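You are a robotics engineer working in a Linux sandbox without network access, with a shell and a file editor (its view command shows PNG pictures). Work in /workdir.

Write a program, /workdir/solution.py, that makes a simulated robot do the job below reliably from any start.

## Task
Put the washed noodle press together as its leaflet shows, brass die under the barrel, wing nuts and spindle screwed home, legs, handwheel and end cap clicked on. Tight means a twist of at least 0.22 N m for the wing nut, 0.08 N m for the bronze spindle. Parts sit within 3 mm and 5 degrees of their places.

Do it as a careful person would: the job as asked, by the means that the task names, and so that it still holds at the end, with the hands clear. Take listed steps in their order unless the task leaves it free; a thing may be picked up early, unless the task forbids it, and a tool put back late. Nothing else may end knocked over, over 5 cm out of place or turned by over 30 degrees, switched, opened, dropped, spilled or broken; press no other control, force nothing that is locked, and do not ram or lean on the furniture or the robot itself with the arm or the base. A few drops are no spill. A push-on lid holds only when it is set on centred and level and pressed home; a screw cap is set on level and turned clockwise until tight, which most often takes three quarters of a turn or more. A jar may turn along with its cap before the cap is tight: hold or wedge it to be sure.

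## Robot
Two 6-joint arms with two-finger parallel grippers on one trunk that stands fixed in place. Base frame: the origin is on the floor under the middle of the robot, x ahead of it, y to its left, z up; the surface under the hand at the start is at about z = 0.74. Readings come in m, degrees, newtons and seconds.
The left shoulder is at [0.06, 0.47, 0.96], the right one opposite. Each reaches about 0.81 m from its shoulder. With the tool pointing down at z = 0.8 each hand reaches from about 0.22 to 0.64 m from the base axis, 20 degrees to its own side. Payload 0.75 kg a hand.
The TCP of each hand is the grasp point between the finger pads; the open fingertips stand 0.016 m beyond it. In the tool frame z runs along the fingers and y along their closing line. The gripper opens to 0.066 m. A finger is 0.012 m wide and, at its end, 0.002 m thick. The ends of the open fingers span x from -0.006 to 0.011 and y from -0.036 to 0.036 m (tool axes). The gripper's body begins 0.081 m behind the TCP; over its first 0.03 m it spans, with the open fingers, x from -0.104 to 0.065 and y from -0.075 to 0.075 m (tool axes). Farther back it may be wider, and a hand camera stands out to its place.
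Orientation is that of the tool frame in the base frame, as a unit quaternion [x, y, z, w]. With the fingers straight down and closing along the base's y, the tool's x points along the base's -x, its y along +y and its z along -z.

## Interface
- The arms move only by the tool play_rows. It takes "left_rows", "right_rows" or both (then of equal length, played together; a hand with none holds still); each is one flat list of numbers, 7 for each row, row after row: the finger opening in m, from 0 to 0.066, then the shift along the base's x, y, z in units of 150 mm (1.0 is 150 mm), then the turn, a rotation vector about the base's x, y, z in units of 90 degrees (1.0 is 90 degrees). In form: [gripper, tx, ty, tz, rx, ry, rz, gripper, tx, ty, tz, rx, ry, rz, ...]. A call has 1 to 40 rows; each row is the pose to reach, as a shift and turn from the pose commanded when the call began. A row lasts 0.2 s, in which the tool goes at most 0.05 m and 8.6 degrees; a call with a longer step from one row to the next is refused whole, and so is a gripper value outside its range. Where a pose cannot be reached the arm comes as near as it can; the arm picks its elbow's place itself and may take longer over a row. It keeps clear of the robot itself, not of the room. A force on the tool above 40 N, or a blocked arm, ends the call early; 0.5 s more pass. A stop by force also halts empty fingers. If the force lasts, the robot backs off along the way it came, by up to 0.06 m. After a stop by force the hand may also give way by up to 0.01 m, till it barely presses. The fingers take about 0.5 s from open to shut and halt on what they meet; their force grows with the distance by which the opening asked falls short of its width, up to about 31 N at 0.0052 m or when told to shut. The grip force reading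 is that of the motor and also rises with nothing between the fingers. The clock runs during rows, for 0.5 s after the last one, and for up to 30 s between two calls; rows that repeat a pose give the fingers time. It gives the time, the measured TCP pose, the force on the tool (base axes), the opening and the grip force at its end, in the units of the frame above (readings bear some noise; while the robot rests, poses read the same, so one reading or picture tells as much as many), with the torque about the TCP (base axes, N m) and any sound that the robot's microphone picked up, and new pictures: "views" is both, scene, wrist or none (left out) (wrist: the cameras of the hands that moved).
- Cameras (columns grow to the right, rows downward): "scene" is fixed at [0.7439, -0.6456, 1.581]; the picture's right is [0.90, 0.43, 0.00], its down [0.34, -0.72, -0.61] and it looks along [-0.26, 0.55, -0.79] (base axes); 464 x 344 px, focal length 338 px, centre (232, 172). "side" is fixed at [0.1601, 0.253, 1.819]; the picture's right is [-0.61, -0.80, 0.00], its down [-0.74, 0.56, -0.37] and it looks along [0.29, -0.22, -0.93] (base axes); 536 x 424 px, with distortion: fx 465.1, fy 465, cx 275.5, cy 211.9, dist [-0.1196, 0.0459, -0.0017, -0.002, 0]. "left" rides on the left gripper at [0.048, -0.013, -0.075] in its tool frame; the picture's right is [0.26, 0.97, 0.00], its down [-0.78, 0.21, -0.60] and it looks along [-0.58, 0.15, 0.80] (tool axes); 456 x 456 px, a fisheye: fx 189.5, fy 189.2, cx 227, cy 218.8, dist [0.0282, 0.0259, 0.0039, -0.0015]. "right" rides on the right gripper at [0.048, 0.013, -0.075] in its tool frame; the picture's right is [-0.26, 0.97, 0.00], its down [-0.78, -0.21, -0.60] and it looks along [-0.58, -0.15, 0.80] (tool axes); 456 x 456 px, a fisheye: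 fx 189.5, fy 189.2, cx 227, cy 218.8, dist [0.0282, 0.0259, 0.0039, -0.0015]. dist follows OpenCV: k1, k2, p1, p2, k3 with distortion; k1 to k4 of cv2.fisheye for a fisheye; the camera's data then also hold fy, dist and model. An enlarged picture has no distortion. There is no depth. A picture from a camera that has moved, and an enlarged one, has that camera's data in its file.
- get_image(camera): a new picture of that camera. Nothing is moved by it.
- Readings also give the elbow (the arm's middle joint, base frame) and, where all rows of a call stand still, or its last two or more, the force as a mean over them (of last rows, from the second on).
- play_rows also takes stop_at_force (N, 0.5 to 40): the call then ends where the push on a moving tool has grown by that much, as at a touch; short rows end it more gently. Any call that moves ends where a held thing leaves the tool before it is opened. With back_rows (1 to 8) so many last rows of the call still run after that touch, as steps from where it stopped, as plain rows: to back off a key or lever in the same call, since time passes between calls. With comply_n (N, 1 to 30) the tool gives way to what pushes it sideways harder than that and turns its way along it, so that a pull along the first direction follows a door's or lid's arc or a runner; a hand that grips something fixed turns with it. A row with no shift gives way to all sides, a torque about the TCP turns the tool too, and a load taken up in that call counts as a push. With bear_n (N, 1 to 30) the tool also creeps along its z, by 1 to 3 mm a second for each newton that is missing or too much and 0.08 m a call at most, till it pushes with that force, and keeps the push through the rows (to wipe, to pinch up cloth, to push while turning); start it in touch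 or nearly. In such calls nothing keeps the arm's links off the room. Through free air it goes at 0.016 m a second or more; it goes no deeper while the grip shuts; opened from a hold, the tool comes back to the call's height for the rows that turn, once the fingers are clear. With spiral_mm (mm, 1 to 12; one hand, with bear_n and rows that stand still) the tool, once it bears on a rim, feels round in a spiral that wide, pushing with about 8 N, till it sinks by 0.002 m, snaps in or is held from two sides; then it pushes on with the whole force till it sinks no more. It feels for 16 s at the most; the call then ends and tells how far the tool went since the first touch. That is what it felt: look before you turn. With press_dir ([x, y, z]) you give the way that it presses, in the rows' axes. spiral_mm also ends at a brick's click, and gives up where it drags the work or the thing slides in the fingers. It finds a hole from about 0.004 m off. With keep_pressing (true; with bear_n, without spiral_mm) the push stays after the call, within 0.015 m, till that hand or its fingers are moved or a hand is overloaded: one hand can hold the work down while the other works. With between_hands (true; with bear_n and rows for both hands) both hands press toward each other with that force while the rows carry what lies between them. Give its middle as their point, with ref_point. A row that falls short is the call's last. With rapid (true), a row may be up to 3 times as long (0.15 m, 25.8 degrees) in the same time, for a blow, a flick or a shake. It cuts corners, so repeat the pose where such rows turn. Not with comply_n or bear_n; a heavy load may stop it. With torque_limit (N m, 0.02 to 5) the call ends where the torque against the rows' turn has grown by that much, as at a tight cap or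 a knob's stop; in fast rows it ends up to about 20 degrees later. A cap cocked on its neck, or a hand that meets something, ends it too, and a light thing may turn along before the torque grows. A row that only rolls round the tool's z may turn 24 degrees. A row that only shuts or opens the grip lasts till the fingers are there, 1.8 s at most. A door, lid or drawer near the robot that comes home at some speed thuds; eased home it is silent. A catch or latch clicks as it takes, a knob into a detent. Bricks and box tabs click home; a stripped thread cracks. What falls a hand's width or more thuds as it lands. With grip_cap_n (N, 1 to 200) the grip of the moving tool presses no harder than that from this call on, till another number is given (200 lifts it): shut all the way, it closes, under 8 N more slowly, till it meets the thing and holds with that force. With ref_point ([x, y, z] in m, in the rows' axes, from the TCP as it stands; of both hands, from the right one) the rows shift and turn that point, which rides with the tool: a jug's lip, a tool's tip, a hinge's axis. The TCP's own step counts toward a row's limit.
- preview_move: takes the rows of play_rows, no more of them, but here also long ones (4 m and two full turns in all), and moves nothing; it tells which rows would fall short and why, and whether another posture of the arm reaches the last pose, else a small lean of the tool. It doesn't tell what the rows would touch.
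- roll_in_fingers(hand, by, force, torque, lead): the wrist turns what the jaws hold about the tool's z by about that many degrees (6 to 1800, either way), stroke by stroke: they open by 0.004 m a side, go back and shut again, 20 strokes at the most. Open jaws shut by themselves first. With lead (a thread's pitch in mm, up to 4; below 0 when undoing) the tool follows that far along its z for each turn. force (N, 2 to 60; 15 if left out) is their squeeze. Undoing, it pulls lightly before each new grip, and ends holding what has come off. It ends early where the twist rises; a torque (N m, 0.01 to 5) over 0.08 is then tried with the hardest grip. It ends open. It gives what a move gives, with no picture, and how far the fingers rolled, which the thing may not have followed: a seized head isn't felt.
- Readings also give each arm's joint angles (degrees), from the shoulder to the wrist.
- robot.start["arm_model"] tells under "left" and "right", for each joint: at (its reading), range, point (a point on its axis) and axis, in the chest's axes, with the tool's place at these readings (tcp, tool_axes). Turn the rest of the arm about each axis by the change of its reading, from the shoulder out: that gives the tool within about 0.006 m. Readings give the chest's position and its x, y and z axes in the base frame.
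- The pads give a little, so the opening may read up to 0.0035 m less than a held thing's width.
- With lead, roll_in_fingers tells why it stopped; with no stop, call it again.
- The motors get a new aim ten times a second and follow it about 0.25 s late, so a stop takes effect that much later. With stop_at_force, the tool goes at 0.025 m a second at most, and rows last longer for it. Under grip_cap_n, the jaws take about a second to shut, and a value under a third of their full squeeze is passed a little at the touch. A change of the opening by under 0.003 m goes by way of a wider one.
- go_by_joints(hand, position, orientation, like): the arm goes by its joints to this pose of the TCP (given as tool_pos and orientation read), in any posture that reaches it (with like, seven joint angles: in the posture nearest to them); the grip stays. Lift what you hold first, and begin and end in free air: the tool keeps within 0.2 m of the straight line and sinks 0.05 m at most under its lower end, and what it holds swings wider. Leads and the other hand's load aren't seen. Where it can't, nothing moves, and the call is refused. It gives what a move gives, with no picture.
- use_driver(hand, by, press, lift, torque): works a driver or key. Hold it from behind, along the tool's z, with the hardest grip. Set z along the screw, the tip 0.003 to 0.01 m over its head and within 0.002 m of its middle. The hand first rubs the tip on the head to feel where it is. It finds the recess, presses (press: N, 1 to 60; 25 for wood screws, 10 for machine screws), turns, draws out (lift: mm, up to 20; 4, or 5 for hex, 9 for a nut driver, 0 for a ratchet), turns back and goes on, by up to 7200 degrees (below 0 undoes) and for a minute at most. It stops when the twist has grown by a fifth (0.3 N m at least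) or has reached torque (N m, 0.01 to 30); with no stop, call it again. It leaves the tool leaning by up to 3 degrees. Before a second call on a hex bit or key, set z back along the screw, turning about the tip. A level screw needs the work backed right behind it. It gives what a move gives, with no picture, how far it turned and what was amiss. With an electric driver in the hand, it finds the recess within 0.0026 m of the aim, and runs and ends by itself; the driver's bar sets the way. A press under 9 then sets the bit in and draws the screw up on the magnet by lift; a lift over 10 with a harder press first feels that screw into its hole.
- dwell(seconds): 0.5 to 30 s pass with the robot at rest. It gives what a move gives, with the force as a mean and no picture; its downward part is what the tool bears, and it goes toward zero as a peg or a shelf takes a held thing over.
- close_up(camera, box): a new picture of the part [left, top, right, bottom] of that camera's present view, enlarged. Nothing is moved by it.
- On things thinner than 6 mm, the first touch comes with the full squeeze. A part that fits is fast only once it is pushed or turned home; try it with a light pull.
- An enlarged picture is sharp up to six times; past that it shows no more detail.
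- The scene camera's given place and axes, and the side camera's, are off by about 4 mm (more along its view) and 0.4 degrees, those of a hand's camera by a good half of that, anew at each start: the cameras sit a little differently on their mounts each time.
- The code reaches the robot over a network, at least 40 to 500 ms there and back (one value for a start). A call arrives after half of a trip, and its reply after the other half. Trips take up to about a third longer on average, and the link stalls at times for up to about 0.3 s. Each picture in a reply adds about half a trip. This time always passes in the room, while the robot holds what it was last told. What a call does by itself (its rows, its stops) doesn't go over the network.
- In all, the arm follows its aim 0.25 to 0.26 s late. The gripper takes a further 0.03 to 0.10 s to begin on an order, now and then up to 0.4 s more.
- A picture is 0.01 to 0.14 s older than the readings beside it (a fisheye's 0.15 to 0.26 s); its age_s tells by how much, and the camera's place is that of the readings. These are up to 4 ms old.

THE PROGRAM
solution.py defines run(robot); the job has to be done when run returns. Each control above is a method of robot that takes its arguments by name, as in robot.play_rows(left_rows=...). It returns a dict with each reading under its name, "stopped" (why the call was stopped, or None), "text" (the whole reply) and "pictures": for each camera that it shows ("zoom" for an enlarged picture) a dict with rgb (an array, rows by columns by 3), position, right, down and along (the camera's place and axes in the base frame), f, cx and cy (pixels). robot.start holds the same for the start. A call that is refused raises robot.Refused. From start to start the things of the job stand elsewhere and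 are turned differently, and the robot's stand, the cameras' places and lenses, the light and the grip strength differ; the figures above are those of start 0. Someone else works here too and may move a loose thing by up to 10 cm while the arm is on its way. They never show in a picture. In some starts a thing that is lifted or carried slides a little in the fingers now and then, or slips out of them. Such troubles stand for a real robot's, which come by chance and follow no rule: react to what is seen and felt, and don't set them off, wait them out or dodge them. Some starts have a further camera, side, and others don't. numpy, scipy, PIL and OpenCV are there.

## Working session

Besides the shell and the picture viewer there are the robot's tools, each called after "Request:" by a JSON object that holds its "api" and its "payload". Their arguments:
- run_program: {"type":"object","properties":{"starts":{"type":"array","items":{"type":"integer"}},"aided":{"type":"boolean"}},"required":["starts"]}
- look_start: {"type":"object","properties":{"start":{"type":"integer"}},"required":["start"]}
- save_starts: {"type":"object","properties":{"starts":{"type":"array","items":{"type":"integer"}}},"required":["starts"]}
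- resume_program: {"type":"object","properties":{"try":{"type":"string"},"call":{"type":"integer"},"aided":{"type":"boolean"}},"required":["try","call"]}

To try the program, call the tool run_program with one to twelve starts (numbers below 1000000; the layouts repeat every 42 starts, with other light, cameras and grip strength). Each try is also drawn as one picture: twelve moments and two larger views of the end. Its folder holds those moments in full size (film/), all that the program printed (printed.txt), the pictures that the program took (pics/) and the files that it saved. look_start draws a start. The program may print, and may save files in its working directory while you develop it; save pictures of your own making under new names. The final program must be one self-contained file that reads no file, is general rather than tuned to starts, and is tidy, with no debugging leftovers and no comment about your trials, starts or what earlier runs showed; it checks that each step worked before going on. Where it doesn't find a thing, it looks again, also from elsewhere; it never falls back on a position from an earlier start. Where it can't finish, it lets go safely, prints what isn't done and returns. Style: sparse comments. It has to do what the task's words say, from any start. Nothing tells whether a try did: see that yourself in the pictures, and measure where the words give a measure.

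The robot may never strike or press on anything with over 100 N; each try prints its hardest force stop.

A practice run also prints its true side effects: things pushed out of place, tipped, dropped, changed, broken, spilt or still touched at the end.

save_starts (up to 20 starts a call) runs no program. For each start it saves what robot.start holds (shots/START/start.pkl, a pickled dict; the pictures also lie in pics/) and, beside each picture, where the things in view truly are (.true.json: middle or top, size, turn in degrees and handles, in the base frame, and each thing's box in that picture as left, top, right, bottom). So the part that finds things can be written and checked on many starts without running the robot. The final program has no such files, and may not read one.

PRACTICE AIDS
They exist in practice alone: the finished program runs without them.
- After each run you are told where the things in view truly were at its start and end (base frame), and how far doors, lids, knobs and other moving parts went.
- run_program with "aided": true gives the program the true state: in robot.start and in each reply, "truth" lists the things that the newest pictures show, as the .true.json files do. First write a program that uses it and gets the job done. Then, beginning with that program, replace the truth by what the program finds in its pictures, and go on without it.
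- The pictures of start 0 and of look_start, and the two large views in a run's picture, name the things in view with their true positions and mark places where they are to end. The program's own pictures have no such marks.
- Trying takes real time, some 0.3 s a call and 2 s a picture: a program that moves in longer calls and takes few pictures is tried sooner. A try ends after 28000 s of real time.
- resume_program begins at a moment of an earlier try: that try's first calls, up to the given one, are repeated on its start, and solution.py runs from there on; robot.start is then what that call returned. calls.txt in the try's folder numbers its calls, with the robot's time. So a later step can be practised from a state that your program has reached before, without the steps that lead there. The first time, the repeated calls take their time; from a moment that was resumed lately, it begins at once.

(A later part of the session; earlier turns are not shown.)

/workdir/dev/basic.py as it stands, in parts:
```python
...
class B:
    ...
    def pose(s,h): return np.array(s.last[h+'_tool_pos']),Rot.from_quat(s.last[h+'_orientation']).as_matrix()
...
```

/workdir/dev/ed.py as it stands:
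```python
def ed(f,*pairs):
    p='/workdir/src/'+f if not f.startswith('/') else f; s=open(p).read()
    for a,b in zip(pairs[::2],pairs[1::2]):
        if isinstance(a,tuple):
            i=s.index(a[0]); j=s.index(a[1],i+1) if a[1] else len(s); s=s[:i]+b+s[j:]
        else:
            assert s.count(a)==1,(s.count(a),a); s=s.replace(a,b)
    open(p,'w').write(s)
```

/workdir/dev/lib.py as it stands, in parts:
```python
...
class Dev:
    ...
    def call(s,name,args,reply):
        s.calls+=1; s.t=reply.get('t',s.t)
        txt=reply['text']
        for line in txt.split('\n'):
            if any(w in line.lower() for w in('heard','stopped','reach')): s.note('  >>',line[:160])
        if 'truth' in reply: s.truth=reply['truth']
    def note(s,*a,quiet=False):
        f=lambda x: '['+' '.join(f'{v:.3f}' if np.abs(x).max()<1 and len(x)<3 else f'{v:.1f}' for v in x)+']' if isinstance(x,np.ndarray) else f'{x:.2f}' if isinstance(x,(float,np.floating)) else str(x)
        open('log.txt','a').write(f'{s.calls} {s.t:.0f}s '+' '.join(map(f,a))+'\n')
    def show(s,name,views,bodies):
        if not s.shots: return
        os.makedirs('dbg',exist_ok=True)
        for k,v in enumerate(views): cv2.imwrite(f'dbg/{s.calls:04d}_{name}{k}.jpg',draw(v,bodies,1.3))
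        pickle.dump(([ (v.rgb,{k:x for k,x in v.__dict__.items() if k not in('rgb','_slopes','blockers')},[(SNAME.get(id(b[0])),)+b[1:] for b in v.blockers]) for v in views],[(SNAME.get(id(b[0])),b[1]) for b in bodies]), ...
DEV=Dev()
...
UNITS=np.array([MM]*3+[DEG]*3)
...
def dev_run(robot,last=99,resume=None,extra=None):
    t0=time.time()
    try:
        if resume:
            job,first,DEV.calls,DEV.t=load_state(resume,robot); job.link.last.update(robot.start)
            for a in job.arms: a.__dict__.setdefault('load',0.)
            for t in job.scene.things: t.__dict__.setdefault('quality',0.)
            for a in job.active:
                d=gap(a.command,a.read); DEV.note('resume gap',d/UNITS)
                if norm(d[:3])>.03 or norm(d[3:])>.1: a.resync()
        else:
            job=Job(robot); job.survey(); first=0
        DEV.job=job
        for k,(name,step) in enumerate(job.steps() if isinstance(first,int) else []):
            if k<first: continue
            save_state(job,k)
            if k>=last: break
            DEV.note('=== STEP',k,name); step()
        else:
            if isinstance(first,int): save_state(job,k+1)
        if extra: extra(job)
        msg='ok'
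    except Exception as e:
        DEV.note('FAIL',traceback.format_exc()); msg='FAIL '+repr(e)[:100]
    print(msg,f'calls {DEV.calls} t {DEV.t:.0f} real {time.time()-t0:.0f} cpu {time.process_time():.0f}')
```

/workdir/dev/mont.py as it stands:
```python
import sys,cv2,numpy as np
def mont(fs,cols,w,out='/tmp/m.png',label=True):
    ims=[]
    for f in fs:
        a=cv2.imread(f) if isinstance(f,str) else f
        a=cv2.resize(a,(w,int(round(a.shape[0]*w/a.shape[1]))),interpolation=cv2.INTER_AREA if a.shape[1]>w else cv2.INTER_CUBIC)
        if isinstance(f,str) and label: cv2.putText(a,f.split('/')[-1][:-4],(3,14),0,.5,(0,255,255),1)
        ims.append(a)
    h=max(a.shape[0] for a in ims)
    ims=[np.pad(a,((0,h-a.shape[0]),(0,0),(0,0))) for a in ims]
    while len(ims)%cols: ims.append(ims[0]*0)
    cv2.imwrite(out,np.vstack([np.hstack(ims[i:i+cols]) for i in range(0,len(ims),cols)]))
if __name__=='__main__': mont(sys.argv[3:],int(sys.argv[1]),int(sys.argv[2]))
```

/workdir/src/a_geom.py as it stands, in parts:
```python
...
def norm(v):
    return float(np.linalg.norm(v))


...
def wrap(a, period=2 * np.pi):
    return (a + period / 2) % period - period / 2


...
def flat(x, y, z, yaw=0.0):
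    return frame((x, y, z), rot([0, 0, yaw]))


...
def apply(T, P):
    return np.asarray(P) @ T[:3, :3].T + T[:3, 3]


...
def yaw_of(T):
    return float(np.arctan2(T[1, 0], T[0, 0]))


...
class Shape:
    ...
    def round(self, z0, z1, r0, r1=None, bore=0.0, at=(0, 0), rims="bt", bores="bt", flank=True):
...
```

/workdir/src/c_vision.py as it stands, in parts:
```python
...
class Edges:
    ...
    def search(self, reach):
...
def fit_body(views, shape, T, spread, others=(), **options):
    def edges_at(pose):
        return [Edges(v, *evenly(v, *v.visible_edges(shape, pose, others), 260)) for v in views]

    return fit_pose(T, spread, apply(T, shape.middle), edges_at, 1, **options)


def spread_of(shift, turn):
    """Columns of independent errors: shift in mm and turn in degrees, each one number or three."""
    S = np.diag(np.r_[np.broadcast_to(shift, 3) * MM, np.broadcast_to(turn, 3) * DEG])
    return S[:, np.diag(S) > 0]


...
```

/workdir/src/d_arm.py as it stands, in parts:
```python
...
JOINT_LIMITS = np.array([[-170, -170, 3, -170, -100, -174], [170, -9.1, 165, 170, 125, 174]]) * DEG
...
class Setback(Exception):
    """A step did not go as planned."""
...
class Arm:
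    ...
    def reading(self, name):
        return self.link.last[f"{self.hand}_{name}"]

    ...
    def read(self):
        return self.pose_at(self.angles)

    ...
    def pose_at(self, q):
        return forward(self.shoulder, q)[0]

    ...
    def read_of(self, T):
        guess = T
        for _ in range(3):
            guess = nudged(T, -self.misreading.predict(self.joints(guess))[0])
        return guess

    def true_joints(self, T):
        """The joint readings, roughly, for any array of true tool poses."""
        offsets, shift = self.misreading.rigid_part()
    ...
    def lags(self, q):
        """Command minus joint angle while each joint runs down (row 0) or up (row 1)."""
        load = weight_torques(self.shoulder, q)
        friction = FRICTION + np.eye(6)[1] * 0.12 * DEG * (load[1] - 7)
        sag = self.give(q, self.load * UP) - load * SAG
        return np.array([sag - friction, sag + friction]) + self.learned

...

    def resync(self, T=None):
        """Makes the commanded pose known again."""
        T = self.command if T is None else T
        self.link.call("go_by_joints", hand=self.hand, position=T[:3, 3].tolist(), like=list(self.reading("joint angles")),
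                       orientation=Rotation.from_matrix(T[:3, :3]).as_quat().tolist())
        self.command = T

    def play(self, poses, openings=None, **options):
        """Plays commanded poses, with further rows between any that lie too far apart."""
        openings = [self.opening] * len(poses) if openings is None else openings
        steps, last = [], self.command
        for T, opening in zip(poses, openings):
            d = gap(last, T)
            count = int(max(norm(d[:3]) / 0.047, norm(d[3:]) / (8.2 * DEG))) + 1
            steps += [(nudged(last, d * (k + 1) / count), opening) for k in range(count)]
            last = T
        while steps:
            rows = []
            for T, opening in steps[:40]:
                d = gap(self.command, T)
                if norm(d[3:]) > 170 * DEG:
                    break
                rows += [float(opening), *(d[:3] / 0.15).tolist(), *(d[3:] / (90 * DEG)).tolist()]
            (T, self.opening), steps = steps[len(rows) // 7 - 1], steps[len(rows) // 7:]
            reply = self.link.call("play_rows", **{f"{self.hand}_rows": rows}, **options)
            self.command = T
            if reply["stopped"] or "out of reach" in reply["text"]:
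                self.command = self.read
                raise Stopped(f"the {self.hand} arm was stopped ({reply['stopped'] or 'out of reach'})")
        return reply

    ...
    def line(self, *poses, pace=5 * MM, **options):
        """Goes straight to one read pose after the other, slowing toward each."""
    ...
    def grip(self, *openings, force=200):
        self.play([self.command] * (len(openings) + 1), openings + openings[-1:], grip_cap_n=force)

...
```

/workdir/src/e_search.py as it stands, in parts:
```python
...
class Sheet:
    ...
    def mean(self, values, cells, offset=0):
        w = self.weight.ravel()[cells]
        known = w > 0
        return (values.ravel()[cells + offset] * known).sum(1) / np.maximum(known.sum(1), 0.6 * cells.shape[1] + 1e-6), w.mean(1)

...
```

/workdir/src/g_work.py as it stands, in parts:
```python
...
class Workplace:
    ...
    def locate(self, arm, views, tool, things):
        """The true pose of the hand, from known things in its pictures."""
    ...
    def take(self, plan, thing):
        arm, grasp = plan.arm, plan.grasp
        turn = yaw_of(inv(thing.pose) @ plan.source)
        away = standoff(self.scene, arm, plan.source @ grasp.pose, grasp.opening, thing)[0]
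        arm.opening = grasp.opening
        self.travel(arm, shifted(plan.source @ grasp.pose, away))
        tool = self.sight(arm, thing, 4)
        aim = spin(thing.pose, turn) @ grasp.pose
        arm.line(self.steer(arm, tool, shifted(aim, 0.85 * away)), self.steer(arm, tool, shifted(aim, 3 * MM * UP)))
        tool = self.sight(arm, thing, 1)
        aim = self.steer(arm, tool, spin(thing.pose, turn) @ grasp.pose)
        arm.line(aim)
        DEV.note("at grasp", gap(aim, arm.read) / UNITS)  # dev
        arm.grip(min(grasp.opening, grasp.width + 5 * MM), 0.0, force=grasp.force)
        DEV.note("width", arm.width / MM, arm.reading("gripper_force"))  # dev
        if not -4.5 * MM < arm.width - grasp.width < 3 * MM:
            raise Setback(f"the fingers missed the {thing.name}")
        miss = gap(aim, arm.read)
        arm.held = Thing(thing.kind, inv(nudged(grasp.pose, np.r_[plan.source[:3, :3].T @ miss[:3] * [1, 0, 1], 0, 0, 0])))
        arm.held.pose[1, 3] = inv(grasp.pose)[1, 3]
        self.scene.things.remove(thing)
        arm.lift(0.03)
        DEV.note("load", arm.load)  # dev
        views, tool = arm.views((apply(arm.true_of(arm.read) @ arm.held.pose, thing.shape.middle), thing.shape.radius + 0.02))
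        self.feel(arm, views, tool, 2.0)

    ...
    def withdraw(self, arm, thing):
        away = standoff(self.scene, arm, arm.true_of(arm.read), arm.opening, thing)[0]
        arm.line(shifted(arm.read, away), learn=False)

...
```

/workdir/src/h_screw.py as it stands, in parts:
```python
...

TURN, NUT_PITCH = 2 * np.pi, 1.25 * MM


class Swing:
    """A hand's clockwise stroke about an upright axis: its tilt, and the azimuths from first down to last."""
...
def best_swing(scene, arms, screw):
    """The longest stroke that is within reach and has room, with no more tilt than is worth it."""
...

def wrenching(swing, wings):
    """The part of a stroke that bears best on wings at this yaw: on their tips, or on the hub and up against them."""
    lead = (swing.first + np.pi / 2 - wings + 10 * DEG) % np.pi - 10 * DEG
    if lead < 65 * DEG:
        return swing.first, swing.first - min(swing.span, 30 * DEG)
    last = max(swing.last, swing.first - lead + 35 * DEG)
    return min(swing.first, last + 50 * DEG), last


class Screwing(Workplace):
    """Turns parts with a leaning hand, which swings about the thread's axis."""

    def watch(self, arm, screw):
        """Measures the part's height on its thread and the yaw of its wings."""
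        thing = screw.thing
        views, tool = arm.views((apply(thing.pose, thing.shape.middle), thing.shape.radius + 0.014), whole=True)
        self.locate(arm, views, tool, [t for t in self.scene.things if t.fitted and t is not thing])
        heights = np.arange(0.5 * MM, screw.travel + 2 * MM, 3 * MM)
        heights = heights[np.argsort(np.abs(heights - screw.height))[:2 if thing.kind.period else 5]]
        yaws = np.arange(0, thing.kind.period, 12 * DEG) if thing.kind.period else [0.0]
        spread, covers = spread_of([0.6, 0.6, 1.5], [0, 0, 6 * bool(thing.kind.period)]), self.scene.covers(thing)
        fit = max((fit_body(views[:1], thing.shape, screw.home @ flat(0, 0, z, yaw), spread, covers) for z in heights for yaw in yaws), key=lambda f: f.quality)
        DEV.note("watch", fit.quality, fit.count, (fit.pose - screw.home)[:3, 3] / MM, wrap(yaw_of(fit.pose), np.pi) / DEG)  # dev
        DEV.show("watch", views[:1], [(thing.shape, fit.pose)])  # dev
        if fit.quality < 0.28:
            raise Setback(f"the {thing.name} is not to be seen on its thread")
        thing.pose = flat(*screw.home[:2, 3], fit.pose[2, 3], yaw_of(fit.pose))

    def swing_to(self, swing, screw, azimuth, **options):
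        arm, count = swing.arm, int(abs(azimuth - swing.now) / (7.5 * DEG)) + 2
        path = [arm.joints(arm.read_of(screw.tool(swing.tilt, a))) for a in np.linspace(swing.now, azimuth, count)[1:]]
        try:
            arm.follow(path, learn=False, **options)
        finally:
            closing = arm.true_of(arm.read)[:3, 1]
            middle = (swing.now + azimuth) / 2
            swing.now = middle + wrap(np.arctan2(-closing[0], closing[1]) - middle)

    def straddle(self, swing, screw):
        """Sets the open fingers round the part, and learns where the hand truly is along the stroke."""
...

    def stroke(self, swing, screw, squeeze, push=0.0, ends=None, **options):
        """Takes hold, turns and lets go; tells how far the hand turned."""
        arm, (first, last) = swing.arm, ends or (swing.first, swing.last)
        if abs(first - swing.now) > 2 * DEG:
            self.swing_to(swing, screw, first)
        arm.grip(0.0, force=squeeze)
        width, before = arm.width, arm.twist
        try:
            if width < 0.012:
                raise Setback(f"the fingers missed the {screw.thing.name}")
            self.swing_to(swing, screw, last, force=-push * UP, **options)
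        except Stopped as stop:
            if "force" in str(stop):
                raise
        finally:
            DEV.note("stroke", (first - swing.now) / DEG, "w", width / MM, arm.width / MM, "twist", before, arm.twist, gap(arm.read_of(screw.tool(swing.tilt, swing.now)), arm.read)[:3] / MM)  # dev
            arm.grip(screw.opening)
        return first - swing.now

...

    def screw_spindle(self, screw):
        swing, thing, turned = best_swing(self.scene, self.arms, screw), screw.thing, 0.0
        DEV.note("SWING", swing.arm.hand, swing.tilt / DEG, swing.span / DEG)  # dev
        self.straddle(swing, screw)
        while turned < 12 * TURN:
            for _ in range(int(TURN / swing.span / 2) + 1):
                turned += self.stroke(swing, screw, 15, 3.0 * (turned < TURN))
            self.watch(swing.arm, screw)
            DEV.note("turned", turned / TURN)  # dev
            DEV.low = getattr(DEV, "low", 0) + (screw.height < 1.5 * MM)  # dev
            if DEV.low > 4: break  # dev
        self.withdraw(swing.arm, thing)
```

```bash
cd /workdir/dev; cat > /tmp/e1.py <<'E'
from ed import ed
ed('d_arm.py',('    def resync(','    def play('),'''    def resync(self):
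        """Makes the commanded pose known again, and holds the arm where it is."""
        q = self.angles
        T = self.pose_at(np.clip(q + self.lags(q).mean(0), *JOINT_LIMITS))
        self.command = self.read
        self.link.call("go_by_joints", hand=self.hand, position=T[:3, 3].tolist(), like=list(self.reading("joint angles")),
                       orientation=Rotation.from_matrix(T[:3, :3]).as_quat().tolist())
        self.command = T

''',
'''                self.command = self.read
                raise Stopped''','''                self.resync()
                raise Stopped''')
ed('g_work.py','''        arm.line(aim)
        DEV.note("at grasp", gap(aim, arm.read) / UNITS)  # dev
''','''        for _ in range(3):
            arm.line(aim)
            DEV.note("at grasp", gap(aim, arm.read) / UNITS)  # dev
            if norm(gap(aim, arm.read)[:3]) < 2 * MM:
                break
''')
ed('h_screw.py',"TURN, NUT_PITCH = 2 * np.pi, 1.25 * MM\n","TURN = 2 * np.pi\n",
('def wrenching','class Screwing'),'''def stroke_ends(swing, wings, most):
    """The azimuths of a stroke that takes wings at this yaw by their tips or their hub, and leaves them so for the next."""
    def firm(lead):
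        lead = np.abs(wrap(lead, np.pi))
        return (lead < 7 * DEG) | (lead > 58 * DEG)

    lead, steps = swing.first + np.pi / 2 - wings, np.arange(0, swing.span + 1e-6, 2 * DEG)
    skips = steps[firm(lead - steps) & (steps < swing.span - 28 * DEG)]
    skip = skips[0] if len(skips) else 0.0
    turns = steps[(steps <= min(swing.span - skip, most)) & (steps >= 28 * DEG)]
    turn = turns[firm(lead + turns)].max(initial=0) or turns[-1]
    return swing.first - skip, swing.first - skip - turn


''',
('    def watch(','    def swing_to'),'''    def watch(self, arm, screw, locate=True):
        """Measures the part's height on its thread and the yaw of its wings."""
        thing, winged = screw.thing, bool(screw.thing.kind.period)
        views, tool = arm.views((apply(thing.pose, thing.shape.middle), thing.shape.radius + 0.014), whole=locate)
        if locate:
            self.locate(arm, views, tool, [t for t in self.scene.things if t.fitted and t is not thing])
        rises = np.array([-1.5, 1.5] if winged else [-6, -3, 0, 3]) * MM
        yaws = np.arange(0, np.pi, 12 * DEG) if winged else [0.0]
        spread, covers = spread_of([0.8, 0.8, 1.5], [0, 0, 6 * winged]), self.scene.covers(thing)
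        fits = [fit_body(views[:1], thing.shape, thing.pose @ flat(0, 0, z, yaw), spread, covers) for z in rises for yaw in yaws]
        fit = max(fits, key=lambda f: f.quality)
        DEV.note("watch", fit.quality, fit.count, (fit.pose - screw.home)[:3, 3] / MM, wrap(yaw_of(fit.pose), np.pi) / DEG)  # dev
        DEV.show("watch", views[:1], [(thing.shape, fit.pose)])  # dev
        if fit.quality < 0.28:
            raise Setback(f"the {thing.name} is not to be seen on its thread")
        thing.pose = flat(*screw.home[:2, 3], max(fit.pose[2, 3], screw.home[2, 3]), yaw_of(fit.pose))

''',
("    def stroke(","    def screw_spindle"),'''    def stroke(self, swing, screw, first, last, squeeze, push):
        """Takes hold, turns, lets go and swings back; tells how far the hand turned."""
        arm = swing.arm
        if abs(first - swing.now) > 1 * DEG:
            self.swing_to(swing, screw, first)
        try:
            arm.grip(0.0, force=squeeze)
            width, before = arm.width, arm.twist  # dev
            if arm.width > 0.012:
                self.swing_to(swing, screw, last, force=-push * UP)
            DEV.note("stroke", (first - swing.now) / DEG, "w", width / MM, arm.width / MM, "twist", before, arm.twist, gap(arm.read_of(screw.tool(swing.tilt, swing.now)), arm.read)[:3] / MM)  # dev
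        except Stopped:
            pass
        turn = first - swing.now
        arm.grip(screw.opening)
        self.swing_to(swing, screw, swing.first)
        return turn

    def screw_nut(self, screw):
        """Tight is when the nut stays behind in a stroke with the hardest grip, which carries well over 0.22 N m."""
        swing, nut = best_swing(self.scene, self.arms, screw), screw.thing
        DEV.note("SWING", swing.arm.hand, swing.tilt / DEG, swing.span / DEG)  # dev
        self.straddle(swing, screw)
        turned, idle, near = 0.0, 0, False
        for count in range(120):
            wings, near = yaw_of(nut.pose), near or screw.height < 1.8 * MM
            ends = stroke_ends(swing, wings, 64 * DEG if near else np.pi)
            turn = self.stroke(swing, screw, *ends, 200 if near else 20, 3.0 * (turned < TURN))
            self.watch(swing.arm, screw, count % 6 == 5)
            gain = wrap(wings - yaw_of(nut.pose) - turn / 2, np.pi) + turn / 2
            turned += gain
            DEV.note("gain", gain / DEG, turned / TURN, near)  # dev
            idle = idle + 1 if gain < 12 * DEG else 0
            if near and idle and turn > 27 * DEG and gain > -8 * DEG and screw.height < 2.6 * MM:
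                return self.withdraw(swing.arm, nut)
            near = near or idle > 1
            if idle > 5:
                break
        raise Setback("the wing nut does not get tight")

''',
"self.stroke(swing, screw, 15, 3.0 * (turned < TURN))","self.stroke(swing, screw, swing.first, swing.last, 15, 3.0 * (turned < TURN))")
ed('/workdir/dev/lib.py',"if norm(d[:3])>.03 or norm(d[3:])>.1: a.resync()","a.resync()")
E
PYTHONPATH=. python3 /tmp/e1.py; OMP_NUM_THREADS=1 python3 - <<'E'
from lib import *
for span in (45,54,69,84,100,131,150):
  for most in (64,180):
    sw=Swing(None,0,0.,-span*DEG); w=0.3; tot=0; seq=[]
    for k in range(30):
        a,b=stroke_ends(sw,w,most*DEG); seq.append(f'{wrap(a+np.pi/2-w,np.pi)/DEG:.0f}:{(a-b)/DEG:.0f}'); w-=a-b; tot+=a-b
    print(span,most,round(tot/30/DEG),*seq[:9])
E
```

```text
45 64 43 73:44 -63:44 -19:44 25:44 69:44 -67:44 -23:30 7:44 51:44
45 180 43 73:44 -63:44 -19:44 25:44 69:44 -67:44 -23:30 7:44 51:44
54 64 51 73:48 -59:54 -5:54 49:54 -77:54 -23:30 7:54 61:54 -65:54
54 180 51 73:48 -59:54 -5:54 49:54 -77:54 -23:30 7:54 61:54 -65:54
69 64 60 73:48 -59:64 5:64 69:52 -59:64 5:64 69:52 -59:64 5:64
69 180 60 73:48 -59:66 7:68 75:46 -59:66 7:68 75:46 -59:66 7:68
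84 64 60 73:48 -59:64 5:64 69:52 -59:64 5:64 69:52 -59:64 5:64
84 180 72 73:48 -59:66 7:84 -89:84 -5:84 79:42 -59:66 7:84 -89:84
100 64 60 73:48 -59:64 5:64 69:52 -59:64 5:64 69:52 -59:64 5:64
100 180 88 73:48 -59:66 7:100 -73:80 7:100 -73:80 7:100 -73:80 7:100
131 64 60 73:48 -59:64 5:64 69:52 -59:64 5:64 69:52 -59:64 5:64
131 180 120 73:114 7:114 -59:130 71:116 7:114 -59:130 71:116 7:114 -59:130
150 64 60 73:48 -59:64 5:64 69:52 -59:64 5:64 69:52 -59:64 5:64
150 180 134 73:114 7:114 -59:150 -89:150 61:126 7:114 -59:150 -89:150 61:126
```

```bash
cd /workdir/dev; cat > /tmp/e1.py <<'E'
from ed import ed
ed('h_screw.py',('            idle = idle + 1 if gain','            if idle > 5'),'''            idle = idle + 1 if abs(gain) < 12 * DEG and turn > 27 * DEG else 0
            if idle > 1 and not near:
                idle, near = 0, True
            if idle > 1 and screw.height < 2.8 * MM:
                return self.withdraw(swing.arm, nut)
''')
E
PYTHONPATH=. python3 /tmp/e1.py
```

```text
(no output)
```

Request:
{"api": "resume_program", "payload": {"try": "016_start15", "call": 450}}

```text
start 15: the program ran to its end; ended at 1186 s after 245 calls; force stops 0; side effects: none; picture: runs/025_start15/film.png
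truly, at the start (base frame, m): green press base middle [0.469, 0.113, 0.756], turned -94.0 degrees; white catch dish middle [0.347, 0.425, 0.754], turned -103.0 degrees; press table middle [0.57, 0.36, 0.807], turned -91.0 degrees; brass die middle [0.292, 0.081, 0.749], turned -92.0 degrees; black die middle [0.327, -0.153, 0.749], turned -159.0 degrees; white die middle [0.303, -0.058, 0.749], turned 63.0 degrees; orange seal middle [0.32, 0.159, 0.752], turned -90.0 degrees; steel barrel middle [0.343, 0.296, 0.775], turned -106.0 degrees; cream piston middle [0.442, -0.154, 0.778], turned -88.0 degrees; blue barrel lid middle [0.502, -0.069, 0.748], turned 13.0 degrees; green yoke middle [0.611, -0.132, 0.747], turned -87.0 degrees; steel leg middle [0.443, 0.438, 0.775], turned -57.0 degrees; steel leg middle [0.48, 0.313, 0.775], turned -88.0 degrees; steel leg middle [0.457, 0.374, 0.775], turned 135.0 degrees; steel leg middle [0.438, 0.323, 0.775], turned 37.0 degrees; wing nut middle [0.312, -0.286, 0.749], turned -117.0 degrees
truly, at the end (base frame, m): green press base middle [0.469, 0.113, 0.756], turned -94.0 degrees; white catch dish middle [0.501, 0.11, 0.77], turned 152.0 degrees; press table middle [0.499, 0.11, 0.883], turned -95.0 degrees; black die middle [0.327, -0.153, 0.749], turned -159.0 degrees; white die middle [0.303, -0.058, 0.749], turned 63.0 degrees; orange seal middle [0.499, 0.11, 0.826], turned -85.0 degrees; steel barrel middle [0.499, 0.11, 0.864], turned -80.0 degrees; cream piston middle [0.498, 0.11, 0.88], turned -26.0 degrees; blue barrel lid middle [0.498, 0.11, 0.901], turned -2.0 degrees; green yoke middle [0.499, 0.11, 0.931], turned -95.0 degrees; steel leg middle [0.529, 0.028, 0.792], turned -3.0 degrees; steel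 leg middle [0.469, 0.193, 0.792], turned -82.0 degrees; steel leg middle [0.541, 0.188, 0.792], turned 121.0 degrees; steel leg middle [0.458, 0.033, 0.792], turned -28.0 degrees; wing nut middle [0.495, 0.053, 0.947], turned 176.0 degrees; wing nut middle [0.381, -0.041, 0.749], turned 55.0 degrees
FAIL Gone('the wing nut is not where it was') calls 695 t 1186 real 555 cpu 46
```

```bash
cd /workdir; cat > dev/lg.py <<'E'
import sys,re
# compact log view: lg.py run [from_step [to_step]]
L=open(f'/workdir/runs/{sys.argv[1]}/log.txt').read().split('\n'); a=int(sys.argv[2]) if len(sys.argv)>2 else -1; b=int(sys.argv[3]) if len(sys.argv)>3 else 99
st=-1; buf=''
for l in L:
    m=re.search(r'=== STEP (\d+)',l)
    if m: st=int(m[1])
    if not a<=st<=b or re.search(r' (locate|feel|host|STATE|found|sought|above|load) ',l): continue
    w=l.split()
    if len(w)>2 and w[2]=='stroke': buf=f'{w[0]} S{float(w[3]):.0f} w{float(w[5]):.0f}/{float(w[6]):.0f} m{w[9]} '+' '.join(w[10:]); continue
    if len(w)>2 and w[2]=='watch' and buf: buf+=f' q{w[3]} '+' '.join(w[5:8]); continue
    if len(w)>2 and w[2] in('gain','turned') and buf: print(buf,w[2][0],*w[3:5]); buf=''; continue
    print(l[:170])
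E
python3 dev/lg.py 025_start15
```

```text
450 713s resume gap [-0.5 0.5 -43.5 -2.7 2.6 0.2]
451 714s === STEP 12 wing nut
451 714s PLAN wing nut right 22.98 True tilt 5.00 [0.340 -0.010]
454 733s sight wing nut 0.58 165 0.85 [1.2 -1.0 -0.3 -0.2 -1.0 4.5]
457 738s sight wing nut 0.54 169 0.65 [-0.7 0.0 1.1 -0.1 -0.1 -0.3]
458 739s at grasp [-0.8 -1.7 1.0 -0.1 0.1 0.0]
459 740s at grasp [-0.6 -1.6 0.9 -0.3 0.1 0.4]
460 742s width 16.60 33.10
467 755s hover [0.5 -0.5 -8.7 0.6 -1.6 -5.6]
471 758s hover [-0.5 -0.8 -9.8 -0.2 -0.1 -0.1]
475 764s lowered -1.50 [-0.1 -0.4 -0.6 -0.2 0.1 0.0]
475 764s inside -0.58
478 765s seen at [0.1 -0.7 -1.1 -0.7 -0.4 0.2]
480 769s PLAN wing nut left 6.33 False tilt 25.00 [0.494 0.052]
484 784s sight wing nut 0.45 173 0.51 [-1.1 -0.4 -0.8 -0.2 0.5 -3.0]
487 788s sight wing nut 0.49 176 0.40 [0.0 0.8 0.8 -0.6 0.0 -0.1]
488 790s at grasp [2.2 -1.1 5.3 -0.2 -0.2 0.3]
489 791s at grasp [-0.4 1.1 -1.6 -0.1 -0.2 0.0]
490 793s width 37.50 12.50
497 805s hover [0.6 -0.0 -19.1 1.3 -0.6 0.6]
501 808s hover [1.0 -0.4 -13.7 -0.4 -0.9 1.7]
503 813s lowered -0.50 [-0.3 -0.6 3.3 -0.4 -0.3 -0.1]
504 814s seek 1.20 [0.4 -0.2 0.0 -0.2 0.2 -0.1] [9.2, -13.0, -0.9]
505 816s seek 1.59 [-0.3 0.3 -0.1 0.0 -0.3 0.1] [-6.8, 9.0, 0.3]
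506 817s seek 1.90 [0.8 -0.9 -0.3 0.0 0.3 -0.1] [-11.1, 10.0, 2.1]
507 819s seek 2.16 [1.3 -0.1 -0.6 -0.2 0.3 -0.2] [11.1, -13.6, 1.8]
508 820s lowered -1.50 [1.0 -0.7 2.3 -0.3 -0.4 -0.0]
508 820s inside 2.29
511 821s seen at [-0.2 -0.3 2.4 0.8 0.9 -0.9]
516 826s inspect wing nut 0.44 159 [-1.0 0.6 2.4 3.3 1.5 0.9]
516 826s SWING left 37.50 131.40
520 831s watch 0.47 181 [-0.3 -0.2 8.2] 46.44
524 836s watch 0.45 179 [1.1 -0.3 6.3] 51.05
528 841s watch 0.49 159 [-0.1 -0.8 7.6] 50.25
532 849s watch 0.48 153 [0.3 0.2 7.9] 52.91
534 S128 w16/16 m-0.02 [0.3 -0.9 -0.0] q0.47 [-0.0 -1.6 8.0] g 136.89 0.38
541 S106 w37/37 m0.05 [-0.3 -0.3 0.5] q0.45 [0.0 -0.5 7.1] g 104.39 0.67
547 S130 w16/16 m0.00 [-0.2 -0.2 0.3] q0.50 [0.4 -0.3 6.6] g 121.94 1.01
553 S124 w16/16 m0.08 [-0.1 0.3 -1.0] q0.45 [1.1 -0.4 5.9] g 122.09 1.35
559 S116 w37/37 m-0.05 [-0.4 0.1 -0.2] q0.44 [0.3 -0.2 5.7] g 120.89 1.68
566 S126 w16/16 m0.02 [-0.4 -0.4 0.5] q0.50 [0.2 0.2 5.5] g 116.52 2.01
573 S124 w16/16 m0.01 [-0.2 -0.1 -1.2] q0.44 [-0.3 -0.5 5.2] g 126.81 2.36
580 S112 w37/37 m0.03 [-0.4 0.1 0.1] q0.44 [-0.6 0.2 4.8] g 112.69 2.67
586 S130 w16/16 m0.02 [1.0 1.0 -0.3] q0.45 [1.2 0.0 4.2] g 120.86 3.01
592 S123 w16/16 m0.02 [1.2 1.0 0.4] q0.43 [0.8 -0.8 3.9] g 125.66 3.36
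599 S113 w37/37 m-0.07 [0.9 1.1 1.2] q0.40 [0.2 -0.9 3.3] g 114.81 3.68
606 S128 w16/16 m-0.07 [0.5 0.5 1.1] q0.44 [0.6 0.2 2.8] g 118.94 4.01
613 S124 w16/16 m0.05 [0.4 0.9 -0.4] q0.47 [0.0 -0.5 2.8] g 126.87 4.36
620 S112 w37/37 m-0.06 [-0.2 0.3 0.9] q0.38 [0.1 -0.4 1.9] g 113.66 4.68
626 S130 w16/16 m-0.02 [-0.5 -0.6 0.2] q0.48 [-0.1 -0.2 1.7] g 119.57 5.01
632 S60 w16/16 m0.11 [-0.9 -0.9 0.1] q0.39 [-0.2 -0.4 1.3] g 63.71 5.18
639 S60 w16/16 m0.07 [-0.7 -1.1 1.9] q0.48 [-1.6 -0.7 2.0] g 55.58 5.34
645 S64 w37/37 m-0.01 [-0.8 -0.8 0.1] q0.48 [0.3 0.1 1.2] g 59.38 5.50
652 S60 w16/16 m0.03 [-0.3 -1.4 0.2] q0.42 [0.5 0.1 0.7] g 66.66 5.69
659 S60 w16/16 m0.04 [-0.6 -1.2 1.1] q0.45 [-0.6 -0.4 1.4] g 53.18 5.84
665 S63 w37/37 m-0.06 [-1.4 -0.2 0.9] q0.42 [0.1 0.1 0.6] g 62.12 6.01
671 S56 w16/19 m-0.60 [-0.6 -1.0 -0.1] q0.39 [0.7 0.4 0.1] g 50.35 6.15
677 S62 w16/19 m-0.65 [-0.6 -1.1 0.9] q0.39 [-0.7 -0.1 0.5] g 3.10 6.16
683 S62 w16/19 m-0.74 [-0.6 -1.3 0.4] q0.39 [-0.9 -0.8 0.7] g -0.20 6.16
689 1176s === STEP 13 wing nut
689 1176s PLAN wing nut left 5.40 False tilt 20.00 [0.502 0.168]
692 1182s sight wing nut 0.44 176 0.57 [-0.6 0.8 0.5 0.0 0.2 1.8]
695 1186s sight wing nut 0.39 175 0.50 [-0.5 0.0 0.4 0.1 0.3 0.7]
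695 1186s FAIL Traceback (most recent call last):
  File "/workdir/dev/lib.py", line 66, in dev_run
    DEV.note('=== STEP',k,name); step()
                                 ~~~~^^
  File "/workdir/src/i_job.py", line 25, in fit_nut
    nut = self.fit(self.loose("wing nut")[0], Seat(shifted(home, 6.5 * MM * UP), [5.5], self.part("table"), period=0))
  File "/workdir/src/g_work.py", line 432, in fit
    self.take(plan, thing)
    ~~~~~~~~~^^^^^^^^^^^^^
  File "/workdir/src/g_work.py", line 243, in take
    tool = self.sight(arm, thing, 1)
  File "/workdir/src/g_work.py", line 220, in sight
    raise Gone(f"the {thing.name} is not where it was")
lib.Gone: the wing nut is not where it was
```

```bash
cd /workdir; python3 dev/mont.py 4 380 runs/025_start15/dbg/0692_sight0.jpg runs/025_start15/dbg/0695_sight0.jpg $(ls runs/025_start15/dbg/068*_watch0.jpg | tail -1) runs/025_start15/dbg/0457_sight0.jpg; grep -h ' sight ' runs/01[2-6]*/log.txt | awk '{n=$4; i=5; if ($5 ~ /^[a-z]/) {n=n"_"$5; i=6}; print n, $i, $(i+2)}' | sort | awk '{a[$1]=a[$1]" "$2"/"$3} END {for (k in a) print k, a[k]}' | cut -c1-330
```

```text
table  0.31/0.32 0.59/0.51 0.65/0.63 0.65/0.82 0.66/0.58 0.66/0.64 0.67/0.17 0.67/0.48 0.67/0.54 0.67/0.61 0.68/0.51 0.68/0.51 0.68/0.72 0.71/0.72 0.72/0.54 0.72/0.73 0.73/0.73 0.77/0.53
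yoke  0.25/0.57 0.66/0.73 0.66/0.87 0.69/0.00 0.72/0.08 0.73/0.01 0.73/0.01 0.74/0.80 0.74/0.84 0.74/0.86 0.75/0.04
barrel  0.55/0.74 0.56/0.67 0.57/0.69 0.58/0.75 0.64/0.65 0.71/0.54
dish  0.08/0.03 0.59/0.61 0.63/0.57 0.66/0.64 0.67/0.88 0.68/0.92 0.69/0.92 0.70/0.67 0.72/0.68 0.72/0.90 0.73/0.24 0.74/0.68 0.75/0.27 0.77/0.74 0.77/0.75 0.77/0.95 0.78/0.95 0.83/0.86 0.86/0.96
leg  0.49/0.64 0.50/0.66 0.50/0.67 0.50/0.68 0.51/0.67 0.52/0.68 0.52/0.80 0.53/0.60 0.53/0.71 0.53/0.88 0.54/0.63 0.54/0.67 0.54/0.74 0.54/0.74 0.54/0.85 0.55/0.53 0.55/0.57 0.55/0.64 0.55/0.66 0.55/0.70 0.55/0.74 0.55/0.75 0.55/0.82 0.55/0.88 0.56/0.58 0.56/0.68 0.56/0.69 0.57/0.76 0.57/0.76 0.57/0.77 0.57/0.79 0.57/0.80 0.58/
lid  0.60/0.30 0.61/0.30 0.67/0.00 0.70/0.36 0.72/0.02 0.73/0.06
piston  0.67/0.00 0.69/0.00 0.69/0.02 0.72/0.01 0.77/0.59 0.79/0.50
brass_die  0.05/0.00 0.60/0.37 0.65/0.40 0.66/0.40 0.68/0.58 0.69/0.46 0.70/0.72 0.74/0.48 0.75/0.71
seal  0.59/0.12 0.69/0.02 0.69/0.02 0.71/0.02 0.71/0.03 0.71/0.27 0.74/0.15 0.75/0.26 0.76/0.57 0.83/0.34
```

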